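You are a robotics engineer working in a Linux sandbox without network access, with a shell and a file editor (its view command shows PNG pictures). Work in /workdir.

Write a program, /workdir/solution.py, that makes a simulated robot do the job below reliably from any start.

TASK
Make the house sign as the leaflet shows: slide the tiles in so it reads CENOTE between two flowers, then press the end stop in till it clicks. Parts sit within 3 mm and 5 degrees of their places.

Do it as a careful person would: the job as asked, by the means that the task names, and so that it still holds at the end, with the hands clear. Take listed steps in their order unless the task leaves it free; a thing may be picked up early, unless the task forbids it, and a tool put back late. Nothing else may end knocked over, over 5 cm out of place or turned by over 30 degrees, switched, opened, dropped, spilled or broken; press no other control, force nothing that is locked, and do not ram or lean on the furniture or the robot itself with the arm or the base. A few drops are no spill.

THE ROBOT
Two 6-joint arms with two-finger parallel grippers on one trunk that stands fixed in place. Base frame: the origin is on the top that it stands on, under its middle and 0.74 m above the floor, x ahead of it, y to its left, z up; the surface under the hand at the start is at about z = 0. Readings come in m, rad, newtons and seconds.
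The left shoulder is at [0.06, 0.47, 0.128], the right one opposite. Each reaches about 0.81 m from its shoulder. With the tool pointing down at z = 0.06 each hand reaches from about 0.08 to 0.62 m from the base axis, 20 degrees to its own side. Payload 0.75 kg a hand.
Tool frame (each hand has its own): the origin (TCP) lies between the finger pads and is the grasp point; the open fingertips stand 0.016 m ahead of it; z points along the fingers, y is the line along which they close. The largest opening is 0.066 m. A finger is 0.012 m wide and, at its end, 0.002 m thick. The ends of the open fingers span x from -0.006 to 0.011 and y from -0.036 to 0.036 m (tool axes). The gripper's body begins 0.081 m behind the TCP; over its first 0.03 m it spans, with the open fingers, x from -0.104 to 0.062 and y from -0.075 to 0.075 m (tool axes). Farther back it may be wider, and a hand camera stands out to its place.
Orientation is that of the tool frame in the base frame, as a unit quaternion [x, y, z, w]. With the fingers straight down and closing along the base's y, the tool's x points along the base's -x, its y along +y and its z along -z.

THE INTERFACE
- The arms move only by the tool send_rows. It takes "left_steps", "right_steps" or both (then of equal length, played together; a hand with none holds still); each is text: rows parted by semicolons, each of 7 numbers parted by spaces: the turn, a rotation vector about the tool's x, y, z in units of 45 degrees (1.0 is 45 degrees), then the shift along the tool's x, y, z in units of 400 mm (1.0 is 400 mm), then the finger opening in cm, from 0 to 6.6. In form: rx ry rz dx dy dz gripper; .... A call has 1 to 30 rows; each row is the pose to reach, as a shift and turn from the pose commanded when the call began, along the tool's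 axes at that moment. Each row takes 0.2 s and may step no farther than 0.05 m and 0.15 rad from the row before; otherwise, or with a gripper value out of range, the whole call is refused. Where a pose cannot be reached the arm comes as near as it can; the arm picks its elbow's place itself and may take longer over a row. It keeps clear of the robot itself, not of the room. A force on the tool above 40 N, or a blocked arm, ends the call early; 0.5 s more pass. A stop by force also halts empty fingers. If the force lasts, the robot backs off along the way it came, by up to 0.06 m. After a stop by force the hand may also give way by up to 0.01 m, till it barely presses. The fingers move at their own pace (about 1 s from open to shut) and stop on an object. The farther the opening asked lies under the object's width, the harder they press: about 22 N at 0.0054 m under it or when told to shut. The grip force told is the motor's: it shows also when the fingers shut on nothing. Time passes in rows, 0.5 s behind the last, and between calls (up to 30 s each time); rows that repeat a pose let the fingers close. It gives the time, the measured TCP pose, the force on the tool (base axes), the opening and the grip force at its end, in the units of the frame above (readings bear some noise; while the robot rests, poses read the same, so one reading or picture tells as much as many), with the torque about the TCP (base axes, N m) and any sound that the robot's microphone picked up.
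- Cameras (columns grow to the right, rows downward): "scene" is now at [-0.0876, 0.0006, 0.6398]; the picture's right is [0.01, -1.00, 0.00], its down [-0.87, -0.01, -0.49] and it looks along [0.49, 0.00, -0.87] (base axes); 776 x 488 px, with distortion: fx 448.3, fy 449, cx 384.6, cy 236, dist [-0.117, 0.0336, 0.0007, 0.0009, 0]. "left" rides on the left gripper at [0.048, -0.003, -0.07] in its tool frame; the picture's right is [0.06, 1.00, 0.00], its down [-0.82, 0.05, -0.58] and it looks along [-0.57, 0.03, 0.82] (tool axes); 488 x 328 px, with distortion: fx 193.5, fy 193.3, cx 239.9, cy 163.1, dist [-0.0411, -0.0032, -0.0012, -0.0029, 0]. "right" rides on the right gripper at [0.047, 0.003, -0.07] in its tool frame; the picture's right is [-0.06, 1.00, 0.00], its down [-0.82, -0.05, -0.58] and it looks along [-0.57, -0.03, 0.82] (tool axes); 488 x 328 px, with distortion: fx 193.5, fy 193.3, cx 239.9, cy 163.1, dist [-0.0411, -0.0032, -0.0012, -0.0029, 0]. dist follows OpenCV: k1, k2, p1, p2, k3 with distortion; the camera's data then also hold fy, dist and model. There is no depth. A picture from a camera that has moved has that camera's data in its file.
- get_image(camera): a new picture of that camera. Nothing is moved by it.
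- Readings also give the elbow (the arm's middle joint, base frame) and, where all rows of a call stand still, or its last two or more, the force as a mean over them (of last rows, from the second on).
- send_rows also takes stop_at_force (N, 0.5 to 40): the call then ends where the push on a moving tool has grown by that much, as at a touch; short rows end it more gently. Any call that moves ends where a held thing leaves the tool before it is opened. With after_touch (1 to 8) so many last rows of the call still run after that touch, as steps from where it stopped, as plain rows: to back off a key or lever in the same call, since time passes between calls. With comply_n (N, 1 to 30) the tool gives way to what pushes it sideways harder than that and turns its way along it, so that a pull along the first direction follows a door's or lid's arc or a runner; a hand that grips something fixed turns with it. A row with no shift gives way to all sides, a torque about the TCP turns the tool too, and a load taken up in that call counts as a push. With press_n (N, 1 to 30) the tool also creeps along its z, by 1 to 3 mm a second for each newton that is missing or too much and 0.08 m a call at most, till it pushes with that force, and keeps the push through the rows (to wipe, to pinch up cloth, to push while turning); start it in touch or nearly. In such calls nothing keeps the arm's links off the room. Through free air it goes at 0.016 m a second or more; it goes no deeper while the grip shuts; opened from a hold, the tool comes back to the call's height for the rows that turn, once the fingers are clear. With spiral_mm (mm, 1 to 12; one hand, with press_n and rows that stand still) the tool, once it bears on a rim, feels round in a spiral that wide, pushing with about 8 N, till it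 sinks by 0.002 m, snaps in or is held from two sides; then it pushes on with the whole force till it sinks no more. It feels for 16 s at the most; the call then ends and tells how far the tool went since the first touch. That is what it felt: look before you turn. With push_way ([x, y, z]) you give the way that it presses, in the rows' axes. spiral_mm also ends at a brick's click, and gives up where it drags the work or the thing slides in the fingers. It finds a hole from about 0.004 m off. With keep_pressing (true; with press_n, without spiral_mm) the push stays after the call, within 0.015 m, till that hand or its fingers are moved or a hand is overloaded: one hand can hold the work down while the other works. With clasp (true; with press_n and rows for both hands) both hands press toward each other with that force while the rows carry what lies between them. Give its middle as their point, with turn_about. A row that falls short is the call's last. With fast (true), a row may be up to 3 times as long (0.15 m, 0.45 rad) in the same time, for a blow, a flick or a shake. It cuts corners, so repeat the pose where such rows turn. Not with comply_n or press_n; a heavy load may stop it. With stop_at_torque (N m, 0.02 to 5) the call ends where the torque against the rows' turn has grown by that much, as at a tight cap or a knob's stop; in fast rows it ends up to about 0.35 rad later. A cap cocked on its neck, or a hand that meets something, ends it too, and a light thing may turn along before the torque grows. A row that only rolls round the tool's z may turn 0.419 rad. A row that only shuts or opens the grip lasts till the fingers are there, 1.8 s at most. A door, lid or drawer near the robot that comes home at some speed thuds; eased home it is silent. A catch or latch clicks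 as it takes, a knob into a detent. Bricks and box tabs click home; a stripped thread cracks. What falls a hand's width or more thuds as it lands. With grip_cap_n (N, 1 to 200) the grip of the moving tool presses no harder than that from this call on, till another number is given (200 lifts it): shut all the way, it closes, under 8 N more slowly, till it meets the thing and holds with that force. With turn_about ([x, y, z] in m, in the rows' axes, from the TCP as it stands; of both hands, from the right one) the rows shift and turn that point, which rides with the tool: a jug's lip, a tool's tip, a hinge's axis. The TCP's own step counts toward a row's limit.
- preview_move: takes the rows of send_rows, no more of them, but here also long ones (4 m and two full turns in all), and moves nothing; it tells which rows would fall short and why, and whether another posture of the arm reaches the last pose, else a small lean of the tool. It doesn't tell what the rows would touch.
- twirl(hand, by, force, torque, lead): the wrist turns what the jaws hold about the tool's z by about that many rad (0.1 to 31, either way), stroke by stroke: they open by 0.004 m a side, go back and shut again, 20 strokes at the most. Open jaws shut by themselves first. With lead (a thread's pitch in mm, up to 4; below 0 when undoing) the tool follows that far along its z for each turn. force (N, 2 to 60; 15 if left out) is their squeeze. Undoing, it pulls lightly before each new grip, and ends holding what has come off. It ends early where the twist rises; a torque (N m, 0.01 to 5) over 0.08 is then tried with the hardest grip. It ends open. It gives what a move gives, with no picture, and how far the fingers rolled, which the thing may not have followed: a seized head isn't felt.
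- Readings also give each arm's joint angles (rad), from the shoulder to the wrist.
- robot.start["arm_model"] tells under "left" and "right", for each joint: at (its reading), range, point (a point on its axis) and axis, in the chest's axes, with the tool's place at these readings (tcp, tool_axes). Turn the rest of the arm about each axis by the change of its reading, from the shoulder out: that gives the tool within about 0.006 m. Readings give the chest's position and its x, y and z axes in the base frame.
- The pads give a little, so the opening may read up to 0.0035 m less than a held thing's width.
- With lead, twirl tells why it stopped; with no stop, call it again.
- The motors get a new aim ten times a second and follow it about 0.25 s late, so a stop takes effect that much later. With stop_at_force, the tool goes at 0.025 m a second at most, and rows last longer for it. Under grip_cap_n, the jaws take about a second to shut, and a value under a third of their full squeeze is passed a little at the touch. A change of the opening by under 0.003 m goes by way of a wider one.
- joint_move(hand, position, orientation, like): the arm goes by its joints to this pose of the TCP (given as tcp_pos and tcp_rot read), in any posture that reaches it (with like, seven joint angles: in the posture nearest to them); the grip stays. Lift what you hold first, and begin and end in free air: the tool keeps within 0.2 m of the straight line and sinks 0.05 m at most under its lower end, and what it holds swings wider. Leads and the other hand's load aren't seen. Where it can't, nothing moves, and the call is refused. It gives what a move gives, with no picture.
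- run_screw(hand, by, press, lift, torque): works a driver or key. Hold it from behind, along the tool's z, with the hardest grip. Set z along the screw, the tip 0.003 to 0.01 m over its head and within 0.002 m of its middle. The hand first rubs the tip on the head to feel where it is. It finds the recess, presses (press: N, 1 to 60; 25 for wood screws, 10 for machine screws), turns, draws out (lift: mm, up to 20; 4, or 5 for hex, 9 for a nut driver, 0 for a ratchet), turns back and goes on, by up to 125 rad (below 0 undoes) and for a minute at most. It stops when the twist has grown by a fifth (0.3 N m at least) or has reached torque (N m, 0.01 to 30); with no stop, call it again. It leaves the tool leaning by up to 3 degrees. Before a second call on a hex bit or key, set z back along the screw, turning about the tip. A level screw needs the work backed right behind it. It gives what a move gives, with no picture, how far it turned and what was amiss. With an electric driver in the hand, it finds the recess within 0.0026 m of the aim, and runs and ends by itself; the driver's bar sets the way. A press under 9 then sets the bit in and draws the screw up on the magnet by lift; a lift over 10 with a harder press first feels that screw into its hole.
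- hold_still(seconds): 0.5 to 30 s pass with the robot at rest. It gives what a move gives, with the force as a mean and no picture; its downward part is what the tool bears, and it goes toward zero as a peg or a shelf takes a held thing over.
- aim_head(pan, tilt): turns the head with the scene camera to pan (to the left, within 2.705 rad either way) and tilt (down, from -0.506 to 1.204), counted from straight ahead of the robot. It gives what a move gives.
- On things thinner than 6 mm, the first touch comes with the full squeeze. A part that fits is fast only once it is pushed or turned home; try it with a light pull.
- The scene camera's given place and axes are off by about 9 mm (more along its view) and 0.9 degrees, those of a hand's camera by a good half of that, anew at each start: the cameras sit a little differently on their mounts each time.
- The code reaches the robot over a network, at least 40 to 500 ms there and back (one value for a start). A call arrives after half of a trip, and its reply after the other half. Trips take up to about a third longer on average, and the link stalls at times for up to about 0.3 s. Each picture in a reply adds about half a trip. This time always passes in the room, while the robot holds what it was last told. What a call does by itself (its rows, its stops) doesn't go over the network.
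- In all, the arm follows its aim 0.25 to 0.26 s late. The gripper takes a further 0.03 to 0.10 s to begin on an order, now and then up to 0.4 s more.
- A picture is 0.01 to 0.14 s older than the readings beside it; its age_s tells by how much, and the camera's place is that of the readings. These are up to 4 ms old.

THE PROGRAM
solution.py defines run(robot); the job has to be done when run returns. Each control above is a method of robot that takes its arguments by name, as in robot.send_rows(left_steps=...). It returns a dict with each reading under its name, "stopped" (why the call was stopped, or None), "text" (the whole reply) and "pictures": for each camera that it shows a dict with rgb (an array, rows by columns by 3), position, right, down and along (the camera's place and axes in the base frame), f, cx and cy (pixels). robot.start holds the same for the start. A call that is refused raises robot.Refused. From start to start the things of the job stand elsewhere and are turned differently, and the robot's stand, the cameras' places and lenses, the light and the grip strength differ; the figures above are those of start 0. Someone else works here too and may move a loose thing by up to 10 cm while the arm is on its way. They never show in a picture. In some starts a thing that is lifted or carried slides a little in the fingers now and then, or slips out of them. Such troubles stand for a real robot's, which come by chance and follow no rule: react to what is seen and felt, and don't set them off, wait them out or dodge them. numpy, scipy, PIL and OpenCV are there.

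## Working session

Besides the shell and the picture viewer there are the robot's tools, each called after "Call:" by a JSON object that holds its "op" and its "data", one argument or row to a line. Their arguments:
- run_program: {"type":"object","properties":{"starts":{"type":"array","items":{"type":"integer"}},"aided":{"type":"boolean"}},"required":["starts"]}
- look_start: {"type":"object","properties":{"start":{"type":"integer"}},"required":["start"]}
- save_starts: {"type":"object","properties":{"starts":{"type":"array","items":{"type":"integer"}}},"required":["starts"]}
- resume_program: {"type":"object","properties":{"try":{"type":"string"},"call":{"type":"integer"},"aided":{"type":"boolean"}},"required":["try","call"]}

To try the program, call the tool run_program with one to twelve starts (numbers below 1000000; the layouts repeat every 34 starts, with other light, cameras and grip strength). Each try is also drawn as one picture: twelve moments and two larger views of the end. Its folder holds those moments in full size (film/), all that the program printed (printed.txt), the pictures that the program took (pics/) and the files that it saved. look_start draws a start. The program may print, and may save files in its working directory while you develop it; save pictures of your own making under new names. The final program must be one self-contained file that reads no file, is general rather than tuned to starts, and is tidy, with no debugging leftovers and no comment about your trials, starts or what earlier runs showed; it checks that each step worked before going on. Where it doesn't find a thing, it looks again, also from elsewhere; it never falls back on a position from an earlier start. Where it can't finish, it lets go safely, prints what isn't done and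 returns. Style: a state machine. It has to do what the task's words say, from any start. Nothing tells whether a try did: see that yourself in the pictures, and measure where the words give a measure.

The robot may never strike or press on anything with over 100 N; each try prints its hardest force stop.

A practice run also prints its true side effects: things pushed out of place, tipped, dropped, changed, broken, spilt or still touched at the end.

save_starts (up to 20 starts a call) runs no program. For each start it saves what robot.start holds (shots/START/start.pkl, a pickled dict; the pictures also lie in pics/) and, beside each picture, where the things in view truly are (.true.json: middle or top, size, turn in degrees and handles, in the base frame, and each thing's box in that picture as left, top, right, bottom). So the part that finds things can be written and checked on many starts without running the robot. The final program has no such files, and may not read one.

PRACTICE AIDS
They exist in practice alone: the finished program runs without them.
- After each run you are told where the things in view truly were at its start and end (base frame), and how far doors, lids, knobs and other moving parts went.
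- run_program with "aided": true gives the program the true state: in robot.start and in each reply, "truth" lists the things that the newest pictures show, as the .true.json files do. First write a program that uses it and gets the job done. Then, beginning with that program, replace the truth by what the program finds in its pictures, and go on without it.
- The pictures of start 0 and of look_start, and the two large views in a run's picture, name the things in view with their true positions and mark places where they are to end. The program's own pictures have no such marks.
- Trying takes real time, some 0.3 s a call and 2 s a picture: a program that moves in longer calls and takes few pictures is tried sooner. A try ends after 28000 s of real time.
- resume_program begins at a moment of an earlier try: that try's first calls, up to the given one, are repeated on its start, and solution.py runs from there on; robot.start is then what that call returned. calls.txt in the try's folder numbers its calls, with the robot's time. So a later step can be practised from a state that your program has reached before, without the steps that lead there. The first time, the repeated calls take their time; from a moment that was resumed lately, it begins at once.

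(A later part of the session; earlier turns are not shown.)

```bash
cd /workdir && sed -n 298,392p src/p8_job.py
```

```text
            if lag > 7 * MM:
                break
            if share < 1:
                hand.settle(goal, np.inf, 1.2 * MM, 2)
        back = pose(self.frame[:3, 0] * 2 * MM) @ hand.tool
        hand.move(back, raised(back, 20 * MM), pose(self.frame[:3, 0] * 20 * MM) @ raised(back, 50 * MM))

    # -- planning

    def best_hold(self, hand, tile, places):
        """The easiest way for a hand to take a tile and bring it to these places, as (cost, hold)."""
        options = []
        for flip, pitch in itertools.product((0, 1), np.arange(-32, 33, 8) * DEG):
            hold = tile_hold(flip, pitch)
            grasp, goals = tile @ inverse(hold), [place @ inverse(hold) for place in places]
            strain = hand.strain(grasp, grasp @ shift(z=-LOOK_HEIGHT), *goals, *(raised(goal, 30 * MM) for goal in goals))
            roll = abs(hand.joints_for(grasp)[5]) + abs(hand.joints_for(grasp)[5] - hand.joints_for(goals[0])[5])
            options.append((strain + 4 * abs(pitch) + 2 * np.linalg.norm(lean_and_heading(grasp)[0]) + 0.15 * roll, hold))
        return min(options, key=lambda option: option[0])

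    def plan_tile(self, tile):
        """The easiest way to the mouth, as (cost, hold, hand, the place on the lips where the other hand takes over)."""
        mouth = [self.in_channel(LAY_X), self.in_channel(SLID_X)]
        options = [(*self.best_hold(hand, tile.pose, mouth), hand, None) for hand in self.hands]
        if min(option[0] for option in options) > 4:
            spots = sorted(np.arange(CLOSED_END + 0.04, -0.06, 0.04), key=lambda x: abs(self.in_channel(x)[1, 3]))[:4]
            for x, way, (giver, taker) in itertools.product(spots, (0, np.pi), (self.hands, self.hands[::-1])):
                relay = shift(x, 0, LIP_TOP + TILE_THICKNESS) @ spin(z=way)
                cost, hold = self.best_hold(giver, tile.pose, [self.frame @ relay])
                if np.isfinite(cost):
                    options.append((3 + cost + self.best_hold(taker, self.frame @ relay, mouth)[0], hold, giver, relay))
        return min(options, key=lambda option: option[0])

    def stop_strain(self, hand, tool):
        """What it costs to have the hand at a pose with the stop, where it may lean far over toward the table."""
        lean = np.arccos(np.clip(-tool[2, 2], -1, 1))
        if lean > 53 * DEG or abs(tool[2, 1]) > 0.3:
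            return np.inf
        points, room = self.room
        body = apply(tool, HAND_POINTS[HAND_POINTS[:, 2] < -0.05])
        cells = np.clip(np.round((body - points[0, 0])[:, :2] / (4 * MM)).astype(int), 0, np.array(room.shape) - 1)
        above = (body[:, 2] - (FLOOR + LIP_TOP) * (room[tuple(cells.T)] < 20 * MM)).min()
        if above < 4 * MM:
            return np.inf
        return (hand.strain(tool, tool @ shift(z=-LOOK_HEIGHT)) + 2 * lean + 200 * max(0, 20 * MM - above)
                + 0.1 * abs(hand.joints_for(tool)[5]))

    def plan_stop(self, stop):
        """The first leg of the easiest way into the slot, as (hold, hand, place): the slot, or the table to grip it anew."""
        points, room = self.room
        ease = np.minimum(room, 0.06) - (room < 0.03)
        spots = [points.reshape(-1, 3)[np.argmax(ease - 0.15 * np.linalg.norm((points - near)[..., :2] * weight, axis=2))]
                 for near, weight in (((0.3, 0, 0), (1, 3)), ((0.3, stop[1, 3], 0), (2, 0.5)))]
        rests = [flat_pose(*spot[:2], 0, yaw) @ attitude
                 for spot, yaw, attitude in itertools.product(spots, np.arange(0, 360, 30) * DEG, (STANDING, LYING))]
        places = [stop, self.frame @ SEATED, self.frame @ SEATED @ spin(z=np.pi)] + rests
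        grips = list(itertools.product(self.hands, range(4), np.arange(-180, 180, 10) * DEG))
        costs = np.array([[self.stop_strain(hand, place @ inverse(stop_hold(quarter, pitch))) for place in places]
                          for hand, quarter, pitch in grips])
        costs[[quarter % 2 == 1 or abs(pitch) > 35 * DEG for _, quarter, pitch in grips], 1:3] = np.inf
        ahead = np.r_[np.inf, 0, 0, np.full(len(rests), np.inf)]
        for _ in range(3):
            ahead[3:] = 4 + (costs + (costs + ahead).min(1)[:, None]).min(0)[3:]
        totals = costs[:, :1] + costs + ahead + [gap(stop, place) for place in places]
        if not np.isfinite(totals.min()):
            raise Trouble("the end stop cannot be brought to its slot")
        grip, place = np.unravel_index(totals.argmin(), totals.shape)
        hand, quarter, pitch = grips[grip]
        note("plan stop", totals.min(), hand.side, quarter, pitch / DEG, place, step_between(np.eye(4), places[place]) / U6)  # DEV
        return stop_hold(quarter, pitch), hand, places[place]

    def count_fetch(self):
        self.fetches += 1
        if self.fetches > MOST_FETCHES:
            raise Trouble(f"'{self.wanted()}' does not get to its place")

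    # -- states: getting ready

    def prepare(self):
        for hand in sorted(self.hands, key=lambda hand: -abs(hand.tool[1, 3])):
            hand.anchor()
            hand.find_mount()
            hand.move(hand.home)
        return self.calibrate

    def calibrate(self):
        """Each hand looks at the tiles from several poses, which ties the arms and the cameras together."""
        for pan in (0.0, -0.3, 0.3):
            scene = self.overview(pan)
            self.loose = [Part(kind, place) for kind, place, _ in find_tiles(scene, sorted(set(SIGN)), TABLE)]
            if len(self.loose) > 3:
                break
        else:
            raise Trouble("the tiles are not in sight")
        self.note_leaflet(scene)
```

```bash
cd /workdir && cat src/p5_arm.py src/p6_hand.py
```

```text
# ---------------------------------------------------------------- one arm

DOWN = np.diag([-1.0, 1.0, -1.0])
WIDE_OPEN = 66 * MM


class Trouble(Exception):
    """A step did not work out."""


def about(axis, angle):
    return turn(np.eye(3)[axis] * angle)


def read_pose(reply, side):
    return pose(reply[side + "_tcp_pos"], Rotation.from_quat(reply[side + "_tcp_rot"]).as_matrix())


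def downward(position, heading=0.0, pitch=0.0):
    """A tool pose with the fingers down; pitch swings them away from the camera's side."""
    return pose(position, about(2, heading) @ about(1, -pitch) @ DOWN)


def lean_and_heading(tool):
    axis = np.cross(-UP, tool[:3, 2])
    lean = axis * np.arccos(np.clip(-tool[2, 2], -1, 1)) / (np.linalg.norm(axis) + 1e-12)
    return lean, yaw_of(turn(-lean) @ tool[:3, :3] @ DOWN)


def tip_height(tool):
    """The height of the fingertips' lowest corner."""
    return apply(tool, TIP)[2] - abs(tool[2, 0]) * TIP_WIDTH / 2


def raised(tool, by):
    return shift(z=by) @ tool


class Linkage:
    """The arm's geometry: waist, shoulder, elbow, forearm roll, wrist pitch and wrist roll."""

    def __init__(self, start, side):
        model = start["arm_model"][side]
        shoulder, elbow, wrist = np.array(model["point"])[[1, 3, 5]]
        self.shoulder = shoulder + start["chest position"]
        self.upper, self.fore = np.linalg.norm(elbow - shoulder), np.linalg.norm(wrist - elbow)
        self.hand = np.linalg.norm(model["tcp"] - wrist)
        moving = [0, 1, 3, 4, 5, 6]
        self.low, self.high = np.array(model["range"])[moving].T
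        bent = self.angles(read_pose(start, side))[1] - model["at"][1]
        self.low[1:5] = self.low[1] + bent, 0.2, -1.9, 0.2
        self.high[1:4] = self.high[1] + bent, self.high[2] - bent, 1.9

    def tool(self, q):
        upper, fore = about(2, q[0]) @ about(1, q[1]), about(2, q[0]) @ about(1, q[1] + q[2])
        hand = fore @ about(2, q[3]) @ about(1, q[4]) @ about(2, q[5])
        return pose(self.shoulder + self.upper * upper[:, 2] + self.fore * fore[:, 2] + self.hand * hand[:, 2], hand)

    def angles(self, tool):
        x, y, z = wrist = tool[:3, 3] - self.hand * tool[:3, 2] - self.shoulder
        bend = np.arccos(np.clip((wrist @ wrist - self.upper ** 2 - self.fore ** 2) / (2 * self.upper * self.fore), -1, 1))
        lean = np.arctan2(np.hypot(x, y), z) - np.arctan2(self.fore * np.sin(bend), self.upper + self.fore * np.cos(bend))
        waist = np.arctan2(y, x)
        rest = (about(2, waist) @ about(1, lean + bend)).T @ tool[:3, :3]
        return np.array([waist, lean, bend, np.arctan2(rest[1, 2], rest[0, 2]), np.arccos(np.clip(rest[2, 2], -1, 1)),
                         np.arctan2(rest[2, 1], -rest[2, 0])])

    def leeway(self, q):
        return min((q - self.low).min(), (self.high - q).min())

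    def sag(self, q):
        """How far the arm's weight turns each soft joint past its command."""
        roll, wrist = (100 * (self.tool(q - 0.01 * np.eye(6)[joint]) - self.tool(q))[2, 3] for joint in (3, 4))
        fore = self.fore * np.sin(q[1] + q[2])
        reach = self.upper * np.sin(q[1]) + fore
        return np.array([0, 54.5 * reach + 14 * wrist, 22 * fore + 9 * wrist, 38 * roll, 18 * wrist, 0]) / 1000


class Drive:
    """Moves the tool along true paths, leading each joint by what its friction takes."""

    def __init__(self, robot, side):
        self.robot, self.side = robot, side
        self.links = Linkage(robot.start, side)
        self.offsets = np.zeros(6)
        self.aim = None
        self.asked_opening = WIDE_OPEN
        self.heard_click = False
        self.take(robot.start)

    def take(self, reply):
        self.reply = reply
        self.read = read_pose(reply, self.side)
        self.q = self.links.angles(self.read)
        self.tool = self.links.tool(self.q + self.offsets)
        self.opening = reply[self.side + "_finger_gap"]
        self.heard_click |= any(sound in str(reply.get("heard")) for sound in ("click", "snap"))

    def joints_for(self, tool):
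        return self.links.angles(tool) - self.offsets

    def leeway(self, tool):
        q = self.joints_for(tool)
        return min(self.links.leeway(q), self.links.leeway(q + self.offsets))

    def band(self, q):
        """The leads of command over reading between which each joint stays still."""
        sag = self.links.sag(q)
        middle = np.array([0, 2.4, 0.4, 0, -0.6, 0.1]) / 1000 - sag
        play = np.array([2.7, 5.2, 3.4, 2.2, 3.0, 3.2]) / 1000 + 0.58 * np.abs(sag)
        return np.array([middle - play, middle + play])

    def anchor(self):
        """Commands the present pose outright, so that later rows start from a known command."""
        aim = self.links.tool(self.q + self.band(self.q).mean(0))
        self.take(self.robot.joint_move(hand=self.side, position=aim[:3, 3].tolist(), like=self.reply[self.side + "_joint angles"],
                                        orientation=Rotation.from_matrix(aim[:3, :3]).as_quat().tolist()))
        self.aim = aim

    def play(self, steps, **options):
        """Sends rows (shift, turn) from the commanded pose, which is unknown until the caller sets it again."""
        text = ";".join(" ".join(f"{v:.6f}" for v in (*step[3:] / (45 * DEG), *step[:3] / 0.4, 100 * self.asked_opening))
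                        for step in steps)
        self.aim = None
        self.take(self.robot.send_rows(**{self.side + "_steps": text}, **options))

    def withdraw(self):
        """Lifts the tool into free air from a commanded pose that is not known."""
        self.play([np.r_[self.read[2, :3] * height, 0, 0, 0] for height in (0.01, 0.025, 0.045)])
        self.anchor()

    def send(self, aims):
        """Plays commanded poses as rows, with more rows where a step is too long."""
        rows, last = [], self.aim
        for aim in aims:
            step = step_between(last, aim)
            count = int(max(np.linalg.norm(step[:3]) / 0.049, np.linalg.norm(step[3:]) / 0.147)) + 1
            rows += [nudged(last, step * k / count) for k in range(1, count)] + [aim]
            last = aim
        while rows:
            steps = [step_between(self.aim, row) for row in rows[:30]]
            steps = steps[:next((k for k, step in enumerate(steps) if np.linalg.norm(step[3:]) > 2.95), None)]
            self.play(steps)
            if self.reply["stopped"] or "out of reach" in self.reply["text"]:
                raise Trouble(f"the {self.side} arm stopped short ({self.reply['stopped'] or 'out of reach'})")
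            self.aim, rows = rows[len(steps) - 1], rows[len(steps):]

    def follow(self, tools):
        """Runs through true poses, one a row, and ends with no pull on any joint."""
        path = [self.q] + [self.joints_for(tool) for tool in tools]
        ways, still = [np.zeros(6)], path[0].copy()
        for q in path[1:]:
            moved = np.abs(q - still) > 0.0008
            ways.append(np.where(moved, np.sign(q - still), ways[-1]))
            still[moved] = q[moved]
        commands = []
        for q, way in zip(path + path[-1:] * 2, [ways[1], *ways[1:], ways[-1], 0]):
            low, high = self.band(q)
            commands.append(self.links.tool(q + (low + high + way * (high - low)) / 2))
        self.send(commands)

    def line(self, start, goal, speed=1.0, ending=0.08):
        """Poses along a straight way, turning the way round that the wrist allows, and slow at both ends."""
        (lean, heading), (end_lean, end_heading) = lean_and_heading(start), lean_and_heading(goal)
        joints = self.joints_for(goal) - self.joints_for(start)
        swing = joints[0] - joints[5] + wrapped(end_heading - heading - joints[0] + joints[5])
        way = goal[:3, 3] - start[:3, 3]
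        size = max(np.linalg.norm(way) / 0.04, np.hypot(swing, np.linalg.norm(end_lean - lean)) / 0.125) / speed + 1e-6
        for count in range(1, 400):
            pace = np.minimum(1, np.minimum(0.5 * np.arange(1, count + 1), ending * 2.5 ** np.arange(count)[::-1]))
            if pace.sum() >= size:
                break
        return [pose(start[:3, 3] + f * way, turn(lean + f * (end_lean - lean)) @ about(2, heading + f * swing) @ DOWN)
                for f in np.cumsum(pace) / pace.sum()]

    def route(self, goals, speed=1.0):
        tools = [self.tool]
        for number, goal in enumerate(goals, 1):
            tools += self.line(tools[-1], goal, speed, 0.08 if number == len(goals) else 0.4)
        return tools[1:]

    def move(self, *goals, speed=1.0):
        tools = self.route(goals, speed)
        if min(map(self.leeway, tools)) < min(0, self.leeway(self.tool)) - 0.04:
            raise Trouble(f"the {self.side} arm cannot reach that far")
        self.follow(tools)

    def settle(self, goal, level=0.6 * MM, height=1.2 * MM, tries=3):
        """Corrects until the fingertips are this near their place."""
        for _ in range(tries):
            miss = apply(goal, TIP) - apply(self.tool, TIP)
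            if np.linalg.norm(miss[:2]) < level and abs(miss[2]) < height:
                return
            self.move(goal)

    def grip(self, opening):
        """Takes any push off the tool, then opens or shuts the fingers."""
        if self.aim is None:
            self.asked_opening = opening
            return self.play([np.zeros(6)])
        rest = self.links.tool(self.q + self.band(self.q).mean(0))
        if np.linalg.norm(step_between(self.aim, rest)[:3]) > 1.5 * MM:
            self.send([rest])
        self.asked_opening = opening
        self.send([self.aim])


# ---------------------------------------------------------------- a hand with its camera, among obstacles

HAND_POINTS = MM * np.array(
    [(x, side * y, z) for side in (1, -1) for x, y, z in (
        (4, 38, 16), (20, 62, -36), (-28, 50, -56), (35, 76, -81), (-35, 76, -81), (35, 76, -115), (-35, 76, -115),
        (64, 21, -58), (-104, 25, -95), (-104, 25, -145), (45, 35, -200), (-45, 35, -200))])
POLE_RADIUS, FOOT_RADIUS, FOOT_HEIGHT = 0.025, 0.065, 0.16


class Hand(Drive):
    def __init__(self, robot, side):
        super().__init__(robot, side)
        self.mount = None
        self.leaflet = None
        self.home = downward((0.26, 1.06 * self.links.shoulder[1], 0.2))

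    def picture(self):
        return View(self.robot.get_image(camera=self.side)["pictures"][self.side])

    def look(self):
        view = self.picture()
        view.pose = self.tool @ self.mount
        hide_fingers(view, self.tool, self.opening)
        return view

    def find_mount(self):
        """Measures where the camera sits against the fingers, from their outline before the bright floor."""
        for heading, pitch in ((0, 40), (25, 50), (0, 25), (45, 35)):
            self.move(downward(self.home[:3, 3] + (0.08, 0, 0.05), heading * DEG * np.sign(self.home[1, 3]), pitch * DEG))
            views, openings = [], []
            for opening in (WIDE_OPEN, 30 * MM):
                self.grip(opening)
                views.append(self.picture())
                views[-1].pose = inverse(self.read) @ views[-1].pose
                openings.append(self.opening)
            self.asked_opening = WIDE_OPEN
            fingers, share = fit_fingers(views, openings)
            note(self.side, "mount", share, step_between(np.eye(4), fingers) / U6)  # DEV
            if share > 0.75:
                self.mount = inverse(fingers) @ views[0].pose
                return
        raise Trouble(f"the {self.side} camera does not make out its fingers")

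    def clearance(self, tool, load=()):
        """How far the hand and its load keep from the leaflet, the camera's pole and the arm's own foot."""
        points = apply(tool, np.vstack([HAND_POINTS, *load]))
        from_foot = np.linalg.norm(points[:, :2] - self.links.shoulder[:2], axis=1) - FOOT_RADIUS
        least = min(np.linalg.norm(points[:, :2], axis=1).min() - POLE_RADIUS,
                    np.maximum(from_foot, points[:, 2] - FOOT_HEIGHT).min())
        if self.leaflet is not None:
            x, y, z = apply(inverse(self.leaflet), points).T
            least = min(least, np.max([z * np.sin(LEAFLET_LEAN) - x * np.cos(LEAFLET_LEAN), abs(y) - LEAFLET_WIDTH / 2,
                                       z - LEAFLET_HEIGHT], 0).min())
        return least

    def strain(self, *tools):
        """Nothing for poses with room to spare, more as they near a limit, infinite where they cannot be taken."""
        leeway, clearance = min(map(self.leeway, tools)), min(map(self.clearance, tools))
        if leeway < 0.04 or clearance < 3 * MM:
            return np.inf
        return 10 * max(0, 0.3 - leeway) + 200 * max(0, 20 * MM - clearance)

    def at_height(self, tool, height):
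        """The pose drawn back along the fingers until their tips are at least this high, and kept within reach."""
        tool = tool @ shift(z=min(0, (height - apply(tool, TIP)[2]) / tool[2, 2]))
        inward = (self.links.shoulder - tool[:3, 3]) * (1, 1, 0)
        for _ in range(12):
            if self.joints_for(tool)[2] > 0.25:
                break
            tool = pose(5 * MM * inward / np.linalg.norm(inward)) @ tool
        return tool

    def travel(self, goal, height, load=()):
        """Goes up, across at that height and down to the goal, by a detour where the way is tight."""
        first, last = self.at_height(self.tool, height), self.at_height(goal, height)
        wanted = min(15 * MM, self.clearance(first, load) - 2 * MM, self.clearance(last, load) - 2 * MM)

        def aside(tool, by):
            middle = np.array([0.27, 0.6 * self.links.shoulder[1], tool[2, 3]]) - tool[:3, 3]
            middle[1] *= tool[0, 3] < 0.27
            return pose(middle * min(1, by / (np.linalg.norm(middle) + 1e-9))) @ tool

        best = None
        for early, late in sorted(itertools.product((0, 0.04, 0.08, 0.14), repeat=2), key=sum):
            goals = [self.tool]
            for tool in (first, aside(first, early), aside(last, late), last):
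                if np.linalg.norm(step_between(goals[-1], tool)) > 3 * MM and np.linalg.norm(step_between(goal, tool)) > 3 * MM:
                    goals.append(tool)
            tools = self.route(goals[1:] + [goal])
            room = min(self.clearance(tool, load) for tool in tools) - (min(map(self.leeway, tools)) < -0.03)
            if best is None or room > best[0]:
                best = room, goals[1:] + [goal]
            if room >= wanted:
                break
        self.move(*best[1])


def calibrate(scene, tiles, looks):
    """Finds the arms' joint offsets, the scene camera's true pose and the tiles' places from all sightings.

    A look is (hand, joint angles, {tile's number: its pose in the camera's axes}); the scene's has no hand.
    Gives the offsets by hand, the step that corrects the scene camera, and the tiles' poses.
    """
    hands = list(dict.fromkeys(hand for hand, _, _ in looks if hand))
    blocks = ([np.array([1, 2, 2, 2.5, 2.5, 3]) * DEG] * len(hands) + [(0.008, 0.008, 0.014, *[0.9 * DEG] * 3)] * 1
              + [(0.1, 0.1, 0.1, 1, 1, 1)] * len(tiles) + [(*[0.5 * MM] * 3, *[0.2 * DEG] * 3)] * len(looks))
    spread = np.concatenate(blocks)
    near = [any(hand and number in seen for hand, _, seen in looks) for number in range(len(tiles))]

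    def unpack(x):
        x = (x * spread).reshape(-1, 6)
        return (dict(zip(hands, x)), x[len(hands)], [nudged(t, step) for t, step in zip(tiles, x[len(hands) + 1:])], x[-len(looks):])

    def corners(tile):
        points = apply(tile, tile_corners())
        return (points[:, :2] / points[:, 2:]).ravel()

    def misses(x, levels):
        offsets, correction, places, wobbles = unpack(x)
        groups = []
        for (hand, q, seen), wobble in zip(looks, wobbles):
            camera = nudged(hand.links.tool(q + offsets[hand]), wobble) @ hand.mount if hand else nudged(scene, correction)
            groups += [(corners(inverse(camera) @ places[number]) - corners(tile)) / (0.002 if hand else 0.0008)
                       for number, tile in seen.items()]
        for place, level in zip(places, levels):
            lie = np.array([place[2, 3] - (level or 17 * MM), place[0, 2], place[1, 2]])
            groups.append(lie / ((0.5 * MM, 0.4 * DEG, 0.4 * DEG) if level else (5 * MM, 4 * DEG, 4 * DEG)))
        return groups

    x, levels = np.zeros(len(spread)), [None] * len(tiles)
    for tolerance in (100, 20, 6, 3, 2, 2, 2):
        if tolerance <= 3:
            places = unpack(x)[2]
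            flat = [seen and tilt_of(place) < 3 * DEG for place, seen in zip(places, near)]
            rack = np.median([place[2, 3] for place, is_flat in zip(places, flat) if is_flat] or [0])
            levels = [is_flat and (RACK_FACE if place[2, 3] > rack - 6 * MM else TILE_THICKNESS) for place, is_flat in zip(places, flat)]
        groups = misses(x, levels)
        weights = np.concatenate([np.full(len(g), 1 / (1 + np.mean(g ** 2) / tolerance ** 2)) for g in groups])
        rest = np.concatenate(groups)
        slopes = np.stack([np.concatenate(misses(x + 1e-5 * step, levels)) - rest for step in np.eye(len(x))], 1) / 1e-5
        x -= np.linalg.solve((slopes.T * weights) @ slopes + np.eye(len(x)), (slopes.T * weights) @ rest + x)
    note("calibration", np.array([np.sqrt(np.mean(g ** 2)) for g in misses(x, levels)]), levels)  # DEV
    return unpack(x)[:3]
```

```bash
cd /workdir && cat src/p1_base.py src/p2_edges.py src/p25_fingers.py
```

```text
import functools
import itertools
from dataclasses import dataclass

import cv2
import numpy as np
from scipy import ndimage
from scipy.spatial.transform import Rotation

MM = 0.001
DEG = np.pi / 180
UP = np.array([0.0, 0.0, 1.0])


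# ---------------------------------------------------------------- poses (4 x 4)

def turn(vector):
    """Rotation matrix of a rotation vector."""
    return cv2.Rodrigues(np.asarray(vector, float))[0]


def turn_vector(matrix):
    return Rotation.from_matrix(matrix[:3, :3]).as_rotvec()


def pose(position=(0, 0, 0), rotation=None):
    result = np.eye(4)
    result[:3, 3] = position
    if rotation is not None:
        result[:3, :3] = rotation
    return result


def flat_pose(x, y, z, yaw):
    return pose((x, y, z), turn((0, 0, yaw)))


def shift(x=0.0, y=0.0, z=0.0):
    return pose((x, y, z))


def spin(x=0.0, y=0.0, z=0.0):
    return pose(rotation=turn((x, y, z)))


def inverse(t):
    return pose(-t[:3, :3].T @ t[:3, 3], t[:3, :3].T)


def apply(t, points):
    return np.asarray(points) @ t[:3, :3].T + t[:3, 3]


def nudged(t, step):
    """The pose after a small step (shift, turn) along its own axes."""
    return t @ pose(step[:3], turn(step[3:]))


def step_between(a, b):
    relative = inverse(a) @ b
    return np.r_[relative[:3, 3], turn_vector(relative)]


def yaw_of(t):
    return np.arctan2(t[1, 0], t[0, 0])


def tilt_of(t):
    return np.arccos(np.clip(t[2, 2], -1, 1))


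def levelled(t):
    return flat_pose(*t[:3, 3], yaw_of(t))


def wrapped(angle, period=2 * np.pi):
    return (angle + period / 2) % period - period / 2


def gap(a, b):
    """Level distance between two poses."""
    return np.linalg.norm(a[:2, 3] - b[:2, 3])


def skew(v):
    return np.array([[0, -v[2], v[1]], [v[2], 0, -v[0]], [-v[1], v[0], 0]])


# ---------------------------------------------------------------- pictures

class View:
    """A picture with its lens and the camera's pose in the base frame."""

    def __init__(self, picture):
        self.rgb = np.asarray(picture["rgb"], np.float32)
        axes = np.array([picture["right"], picture["down"], picture["along"]]).T
        self.pose = pose(picture["position"], Rotation.from_matrix(axes).as_matrix())
        self.lens = np.array([[picture["f"], 0, picture["cx"]],
                              [0, picture.get("fy", picture["f"]), picture["cy"]], [0, 0, 1.0]])
        self.distortion = np.array(picture.get("dist", np.zeros(5)), float)
        self.clear = np.zeros(self.rgb.shape[:2], np.float32)
        self.clear[2:-2, 2:-2] = 1

    def project(self, points):
        local = (np.asarray(points) - self.pose[:3, 3]) @ self.pose[:3, :3]
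        depth = np.maximum(local[..., 2], 1e-4)
        x, y = local[..., 0] / depth, local[..., 1] / depth
        k1, k2, p1, p2, k3 = self.distortion
        r = x * x + y * y
        near = np.minimum(r, 4.0)
        gain = 1 + near * (k1 + near * (k2 + near * k3))
        u = x * gain + 2 * p1 * x * y + p2 * (near + 2 * x * x)
        v = y * gain + p1 * (near + 2 * y * y) + 2 * p2 * x * y
        pixels = np.stack([u * self.lens[0, 0] + self.lens[0, 2], v * self.lens[1, 1] + self.lens[1, 2]], -1)
        return np.where((r < 6)[..., None], pixels, -1e3)

    def rays(self, pixels):
        flat = cv2.undistortPointsIter(np.array(pixels, float).reshape(-1, 1, 2), self.lens, self.distortion,
                                       None, None, (cv2.TERM_CRITERIA_COUNT, 20, 0)).reshape(-1, 2)
        return np.c_[flat, np.ones(len(flat))] @ self.pose[:3, :3].T

    def on_level(self, point, height):
        """Where the line of sight through a point meets a level plane."""
        eye = self.pose[:3, 3]
        return eye + (point - eye) * (height - eye[2]) / (point[2] - eye[2])

    def pixel_size(self, point):
        """Metres that a pixel covers at a point."""
        return max((point - self.pose[:3, 3]) @ self.pose[:3, 2], 0.02) / self.lens[0, 0]

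    def sample(self, points, image=None):
        """Colours at a grid of points, and whether each is in plain view."""
        pixels = self.project(points).astype(np.float32)
        values = cv2.remap(self.rgb if image is None else image, pixels, None, cv2.INTER_LINEAR)
        return values, cv2.remap(self.clear, pixels, None, cv2.INTER_LINEAR) > 0.99

    def top_down(self, area, height, cell):
        """The picture laid on a level plane: rows along x, columns along y."""
        x0, x1, y0, y1 = area
        x, y = np.meshgrid(np.arange(x0, x1, cell), np.arange(y0, y1, cell), indexing="ij")
        points = np.stack([x, y, np.full_like(x, height)], -1)
        smoothing = 0.4 * cell / self.pixel_size(points.mean((0, 1)))
        return (points, *self.sample(points, blurred(self.rgb, smoothing)))


def blurred(image, sigma):
    return cv2.GaussianBlur(image, (0, 0), sigma) if sigma > 0.25 else image


def blurred_within(image, mask, sigma):
    mask = mask.astype(np.float32)
    return blurred(image * mask, sigma) / np.maximum(blurred(mask, sigma), 1e-3)


def peaks(score, count, spacing):
    """Indices of the highest local maxima."""
    found = np.argwhere((score == ndimage.maximum_filter(score, spacing)) & (score > 0))
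    return [tuple(k) for k in found[np.argsort(-score[tuple(found.T)])[:count]]]


# ---------------------------------------------------------------- fitting outlines to pictures

def edge_samples(segments, spacing):
    """Points along segments, with the way that each segment runs and its number."""
    points, ways, numbers = [], [], []
    for number, (a, b) in enumerate(np.asarray(segments, float)):
        length = np.linalg.norm(b - a)
        count = max(4, int(length / spacing))
        points.append(a + (b - a) * ((np.arange(count) + 0.5) / count)[:, None])
        ways.append(np.tile((b - a) / length, (count, 1)))
        numbers += [number] * count
    return np.concatenate(points), np.concatenate(ways), np.array(numbers)


def seek_edges(view, image, points, ways, reach):
    """Looks across an outline for the rise of the image from its left side to its right; in colour, for any change.

    Gives each point's normal in the picture, the edge's offset along it and the rise per pixel (-1 if out of view).
    """
    pixels = view.project(points)
    along = view.project(points + 0.5 * MM * ways) - pixels
    along /= np.linalg.norm(along, axis=1)[:, None] + 1e-9
    normals = np.c_[-along[:, 1], along[:, 0]]
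    offsets = np.arange(-reach - 2, reach + 2.01, 0.5)
    grid = (pixels[:, None] + offsets[None, :, None] * normals[:, None]).astype(np.float32)
    profile = sum(cv2.remap(image, grid + np.float32(side * along[:, None]), None, cv2.INTER_LINEAR)
                  for side in (-1.5, 0, 1.5)) / 3
    clear = ndimage.minimum_filter1d(cv2.remap(view.clear, grid, None, cv2.INTER_LINEAR), 7, axis=1) > 0.99
    rise = 2 * ndimage.gaussian_filter1d(profile, 1.4, axis=1, order=1, mode="nearest")
    rise = clear * (np.linalg.norm(rise, axis=2) if image.ndim == 3 else rise)
    best = (rise * np.exp(-0.5 * (offsets / (reach + 1)) ** 2))[:, 1:-1].argmax(1) + 1
    rows = np.arange(len(points))
    for _ in range(2):
        best = np.clip(best + (rise[rows, best + 1] > rise[rows, best]) - (rise[rows, best - 1] > rise[rows, best]),
                       1, len(offsets) - 2)
    before, peak, after = (rise[rows, best + k] for k in (-1, 0, 1))
    offset = offsets[best] + 0.25 * (before - after) / np.minimum(before - 2 * peak + after, -1e-6)
    good = (peak >= np.maximum(before, after)) & clear[rows, best - 1] & clear[rows, best + 1]
    return normals, good * offset, np.where(clear[:, len(offsets) // 2], good * np.maximum(peak, 0), -1)


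def edge_slopes(view, thing, local, normals):
    """How far points of a thing move across their edges, in pixels, for each small step of its pose."""
    now = view.project(apply(thing, local))
    return np.stack([((view.project(apply(nudged(thing, step), local)) - now) * normals).sum(1) / 1e-5
                     for step in np.eye(6) * 1e-5], 1)


def robust_step(slopes, offsets, weights, scale, stiffness, pull):
    """The step that best explains the offsets (pixels) while a prior pulls toward its guess."""
    step = np.zeros(slopes.shape[1])
    for width in (3 * scale, 1.5 * scale, scale, scale):
        weight = weights / (1 + ((offsets - slopes @ step) / width) ** 2) ** 2 / scale ** 2
        information = (slopes.T * weight) @ slopes
        step = np.linalg.solve(information + stiffness, (slopes.T * weight) @ offsets + stiffness @ pull)
    return step, information


def fit_outline(view, guess, outline, images, spread, reaches):
    """Aligns a thing's edges with the picture, held near the guess by the spread of its six freedoms.

    outline(eye) lists the edges seen from a place as (start, end, name of an image that rises across them).
    Gives the pose and, for each image, how many points of its edges are in view and the share of those that fit.
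    """
    thing, stiffness = guess, np.diag(1 / np.array(spread) ** 2)
    for reach in reaches:
        edges = outline(apply(inverse(thing), view.pose[:3, 3]))
        rows, shares = [], {}
        for name, image in images.items():
            points, ways, _ = edge_samples([edge[:2] for edge in edges if edge[2] == name], 2.5 * MM)
            normals, offsets, rises = seek_edges(view, image, apply(thing, points), ways @ thing[:3, :3].T, reach)
            weights = np.clip(rises, 0, 1) ** 2
            rows.append((edge_slopes(view, thing, points, normals), offsets, weights))
            count = np.sum(rises >= 0)
            shares[name] = count, np.sum((np.abs(offsets) < 1.2) & (weights > 0.2)) / max(count, 1)
        slopes, offsets, weights = (np.concatenate(part) for part in zip(*rows))
        thing = nudged(thing, robust_step(slopes, offsets, 0.25 * weights, max(0.5, reach / 4), stiffness,
                                          step_between(thing, guess))[0])
    return thing, shares


def best_match(points, image, shape, yaws):
    """The level pose at which a pattern of weights, shape(x, y), gathers most from a top-down map."""
    cell = points[1, 0, 0] - points[0, 0, 0]
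    steps = np.arange(-int(0.27 / cell), int(0.27 / cell) + 1) * cell
    dx, dy = np.meshgrid(steps, steps, indexing="ij")
    best = -np.inf, None
    for yaw in yaws:
        weights = shape(dx * np.cos(yaw) + dy * np.sin(yaw), dy * np.cos(yaw) - dx * np.sin(yaw))
        score = cv2.filter2D(image.astype(np.float32), -1, weights.astype(np.float32), borderType=cv2.BORDER_CONSTANT)
        at = np.unravel_index(score.argmax(), score.shape)
        if score[at] > best[0]:
            best = score[at], flat_pose(*points[at], yaw)
    return best


def contrast(inside, around):
    ring = around & ~inside
    return inside / inside.sum() - ring / ring.sum()

# ---------------------------------------------------------------- the fingers in a hand's camera

# Corners of one finger's outline in tool axes, y counted from its pad: tip (two), knuckle, root.
TIP_NEAR, TIP_FAR = np.array([8.73, 0.61, 15.25]) * MM, np.array([-0.98, 0.12, 14.15]) * MM
KNUCKLE, ROOT = np.array([18.8, 23.4, -35.9]) * MM, np.array([-26.5, 7.3, -56.0]) * MM
TIP, TIP_WIDTH = np.array([3.9, 0, 14.0]) * MM, 12 * MM


def finger_outline(opening):
    """Sample points and their ways; the finger lies to the right of each, as seen in the picture."""
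    parts = []
    for a, b, first, last, count in ((TIP_NEAR, KNUCKLE, 0.04, 0.7, 22), (TIP_FAR, TIP_NEAR, 0.2, 0.8, 4),
                                     (ROOT, TIP_FAR, 0.05, 0.97, 25)):
        points = a + (b - a) * np.linspace(first, last, count)[:, None] + (0, opening / 2, 0)
        ways = np.tile((b - a) / np.linalg.norm(b - a), (count, 1))
        parts += [(points, ways), (points * (1, -1, 1), ways * (-1, 1, -1))]
    return [np.concatenate(part) for part in zip(*parts)]


def fit_fingers(views, openings):
    """Where the fingers are against their reading, for views whose poses are in tool axes.

    Gives that pose and the share of the outline that was found on it.
    """
    outlines = [finger_outline(opening) for opening in openings]
    images = [-np.sqrt(view.rgb.max(2)) for view in views]
    steps = np.arange(-16, 16.1, 2) * MM
    shifts = np.stack(np.meshgrid(steps, steps[3:-3], steps), -1).reshape(-1, 1, 3)
    score = 0
    for view, image, (points, ways) in zip(views, images, outlines):
        normals = seek_edges(view, image, points, ways, 1)[0]
        pixels, smooth = view.project(points + shifts), blurred(image, 1.5)
        inner, outer = (cv2.remap(smooth, np.float32(pixels + side * normals), None, cv2.INTER_LINEAR,
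                                  borderMode=cv2.BORDER_REPLICATE) for side in (4, -4))
        score = score + np.clip(inner - outer, -1.5, 1.5).mean(1)
    fingers = pose(shifts[np.argmax(score), 0])
    stiffness = np.diag(1 / np.r_[[5 * MM] * 3, [0.3 * DEG] * 3] ** 2)
    for reach in (9, 6, 4, 2, 2):
        rows = []
        for view, image, (points, ways) in zip(views, images, outlines):
            normals, offsets, rises = seek_edges(view, image, apply(fingers, points), ways @ fingers[:3, :3].T, reach)
            rows.append((edge_slopes(view, fingers, points, normals), offsets, np.clip(rises / 0.35, 0, 1) ** 2))
        slopes, offsets, weights = (np.concatenate(part) for part in zip(*rows))
        fingers = nudged(fingers, robust_step(slopes, offsets, 0.15 * weights, max(0.5, reach / 4), stiffness,
                                              step_between(fingers, np.eye(4)))[0])
    return fingers, np.mean((np.abs(offsets) < 0.8) & (weights > 0.3))


def hide(view, corners, margin):
    """Marks what lies behind a body with these corners as not in plain view."""
    outline = cv2.convexHull(np.round(view.project(corners)).astype(np.int32))
    cv2.fillPoly(view.clear, [outline], 0)
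    cv2.polylines(view.clear, [outline], True, 0, 2 * margin + 1)


def hide_fingers(view, tool, opening):
    height, width = view.clear.shape
    corners = np.array([TIP_NEAR + 0.72 * (KNUCKLE - TIP_NEAR), TIP_NEAR, TIP_FAR, ROOT]) + (0, opening / 2, 0)
    for side in (1, -1):
        pixels = view.project(apply(tool, corners * (1, side, 1)))
        border = width / 2 * (1 + 1.2 * side)
        rest = [(pixels[-1, 0], 1.2 * height), (border, 1.2 * height), (border, pixels[0, 1] - 12)]
        outline = np.round(np.vstack([pixels, rest])).astype(np.int32)
        cv2.fillPoly(view.clear, [outline], 0)
        cv2.polylines(view.clear, [outline], True, 0, 5)
```

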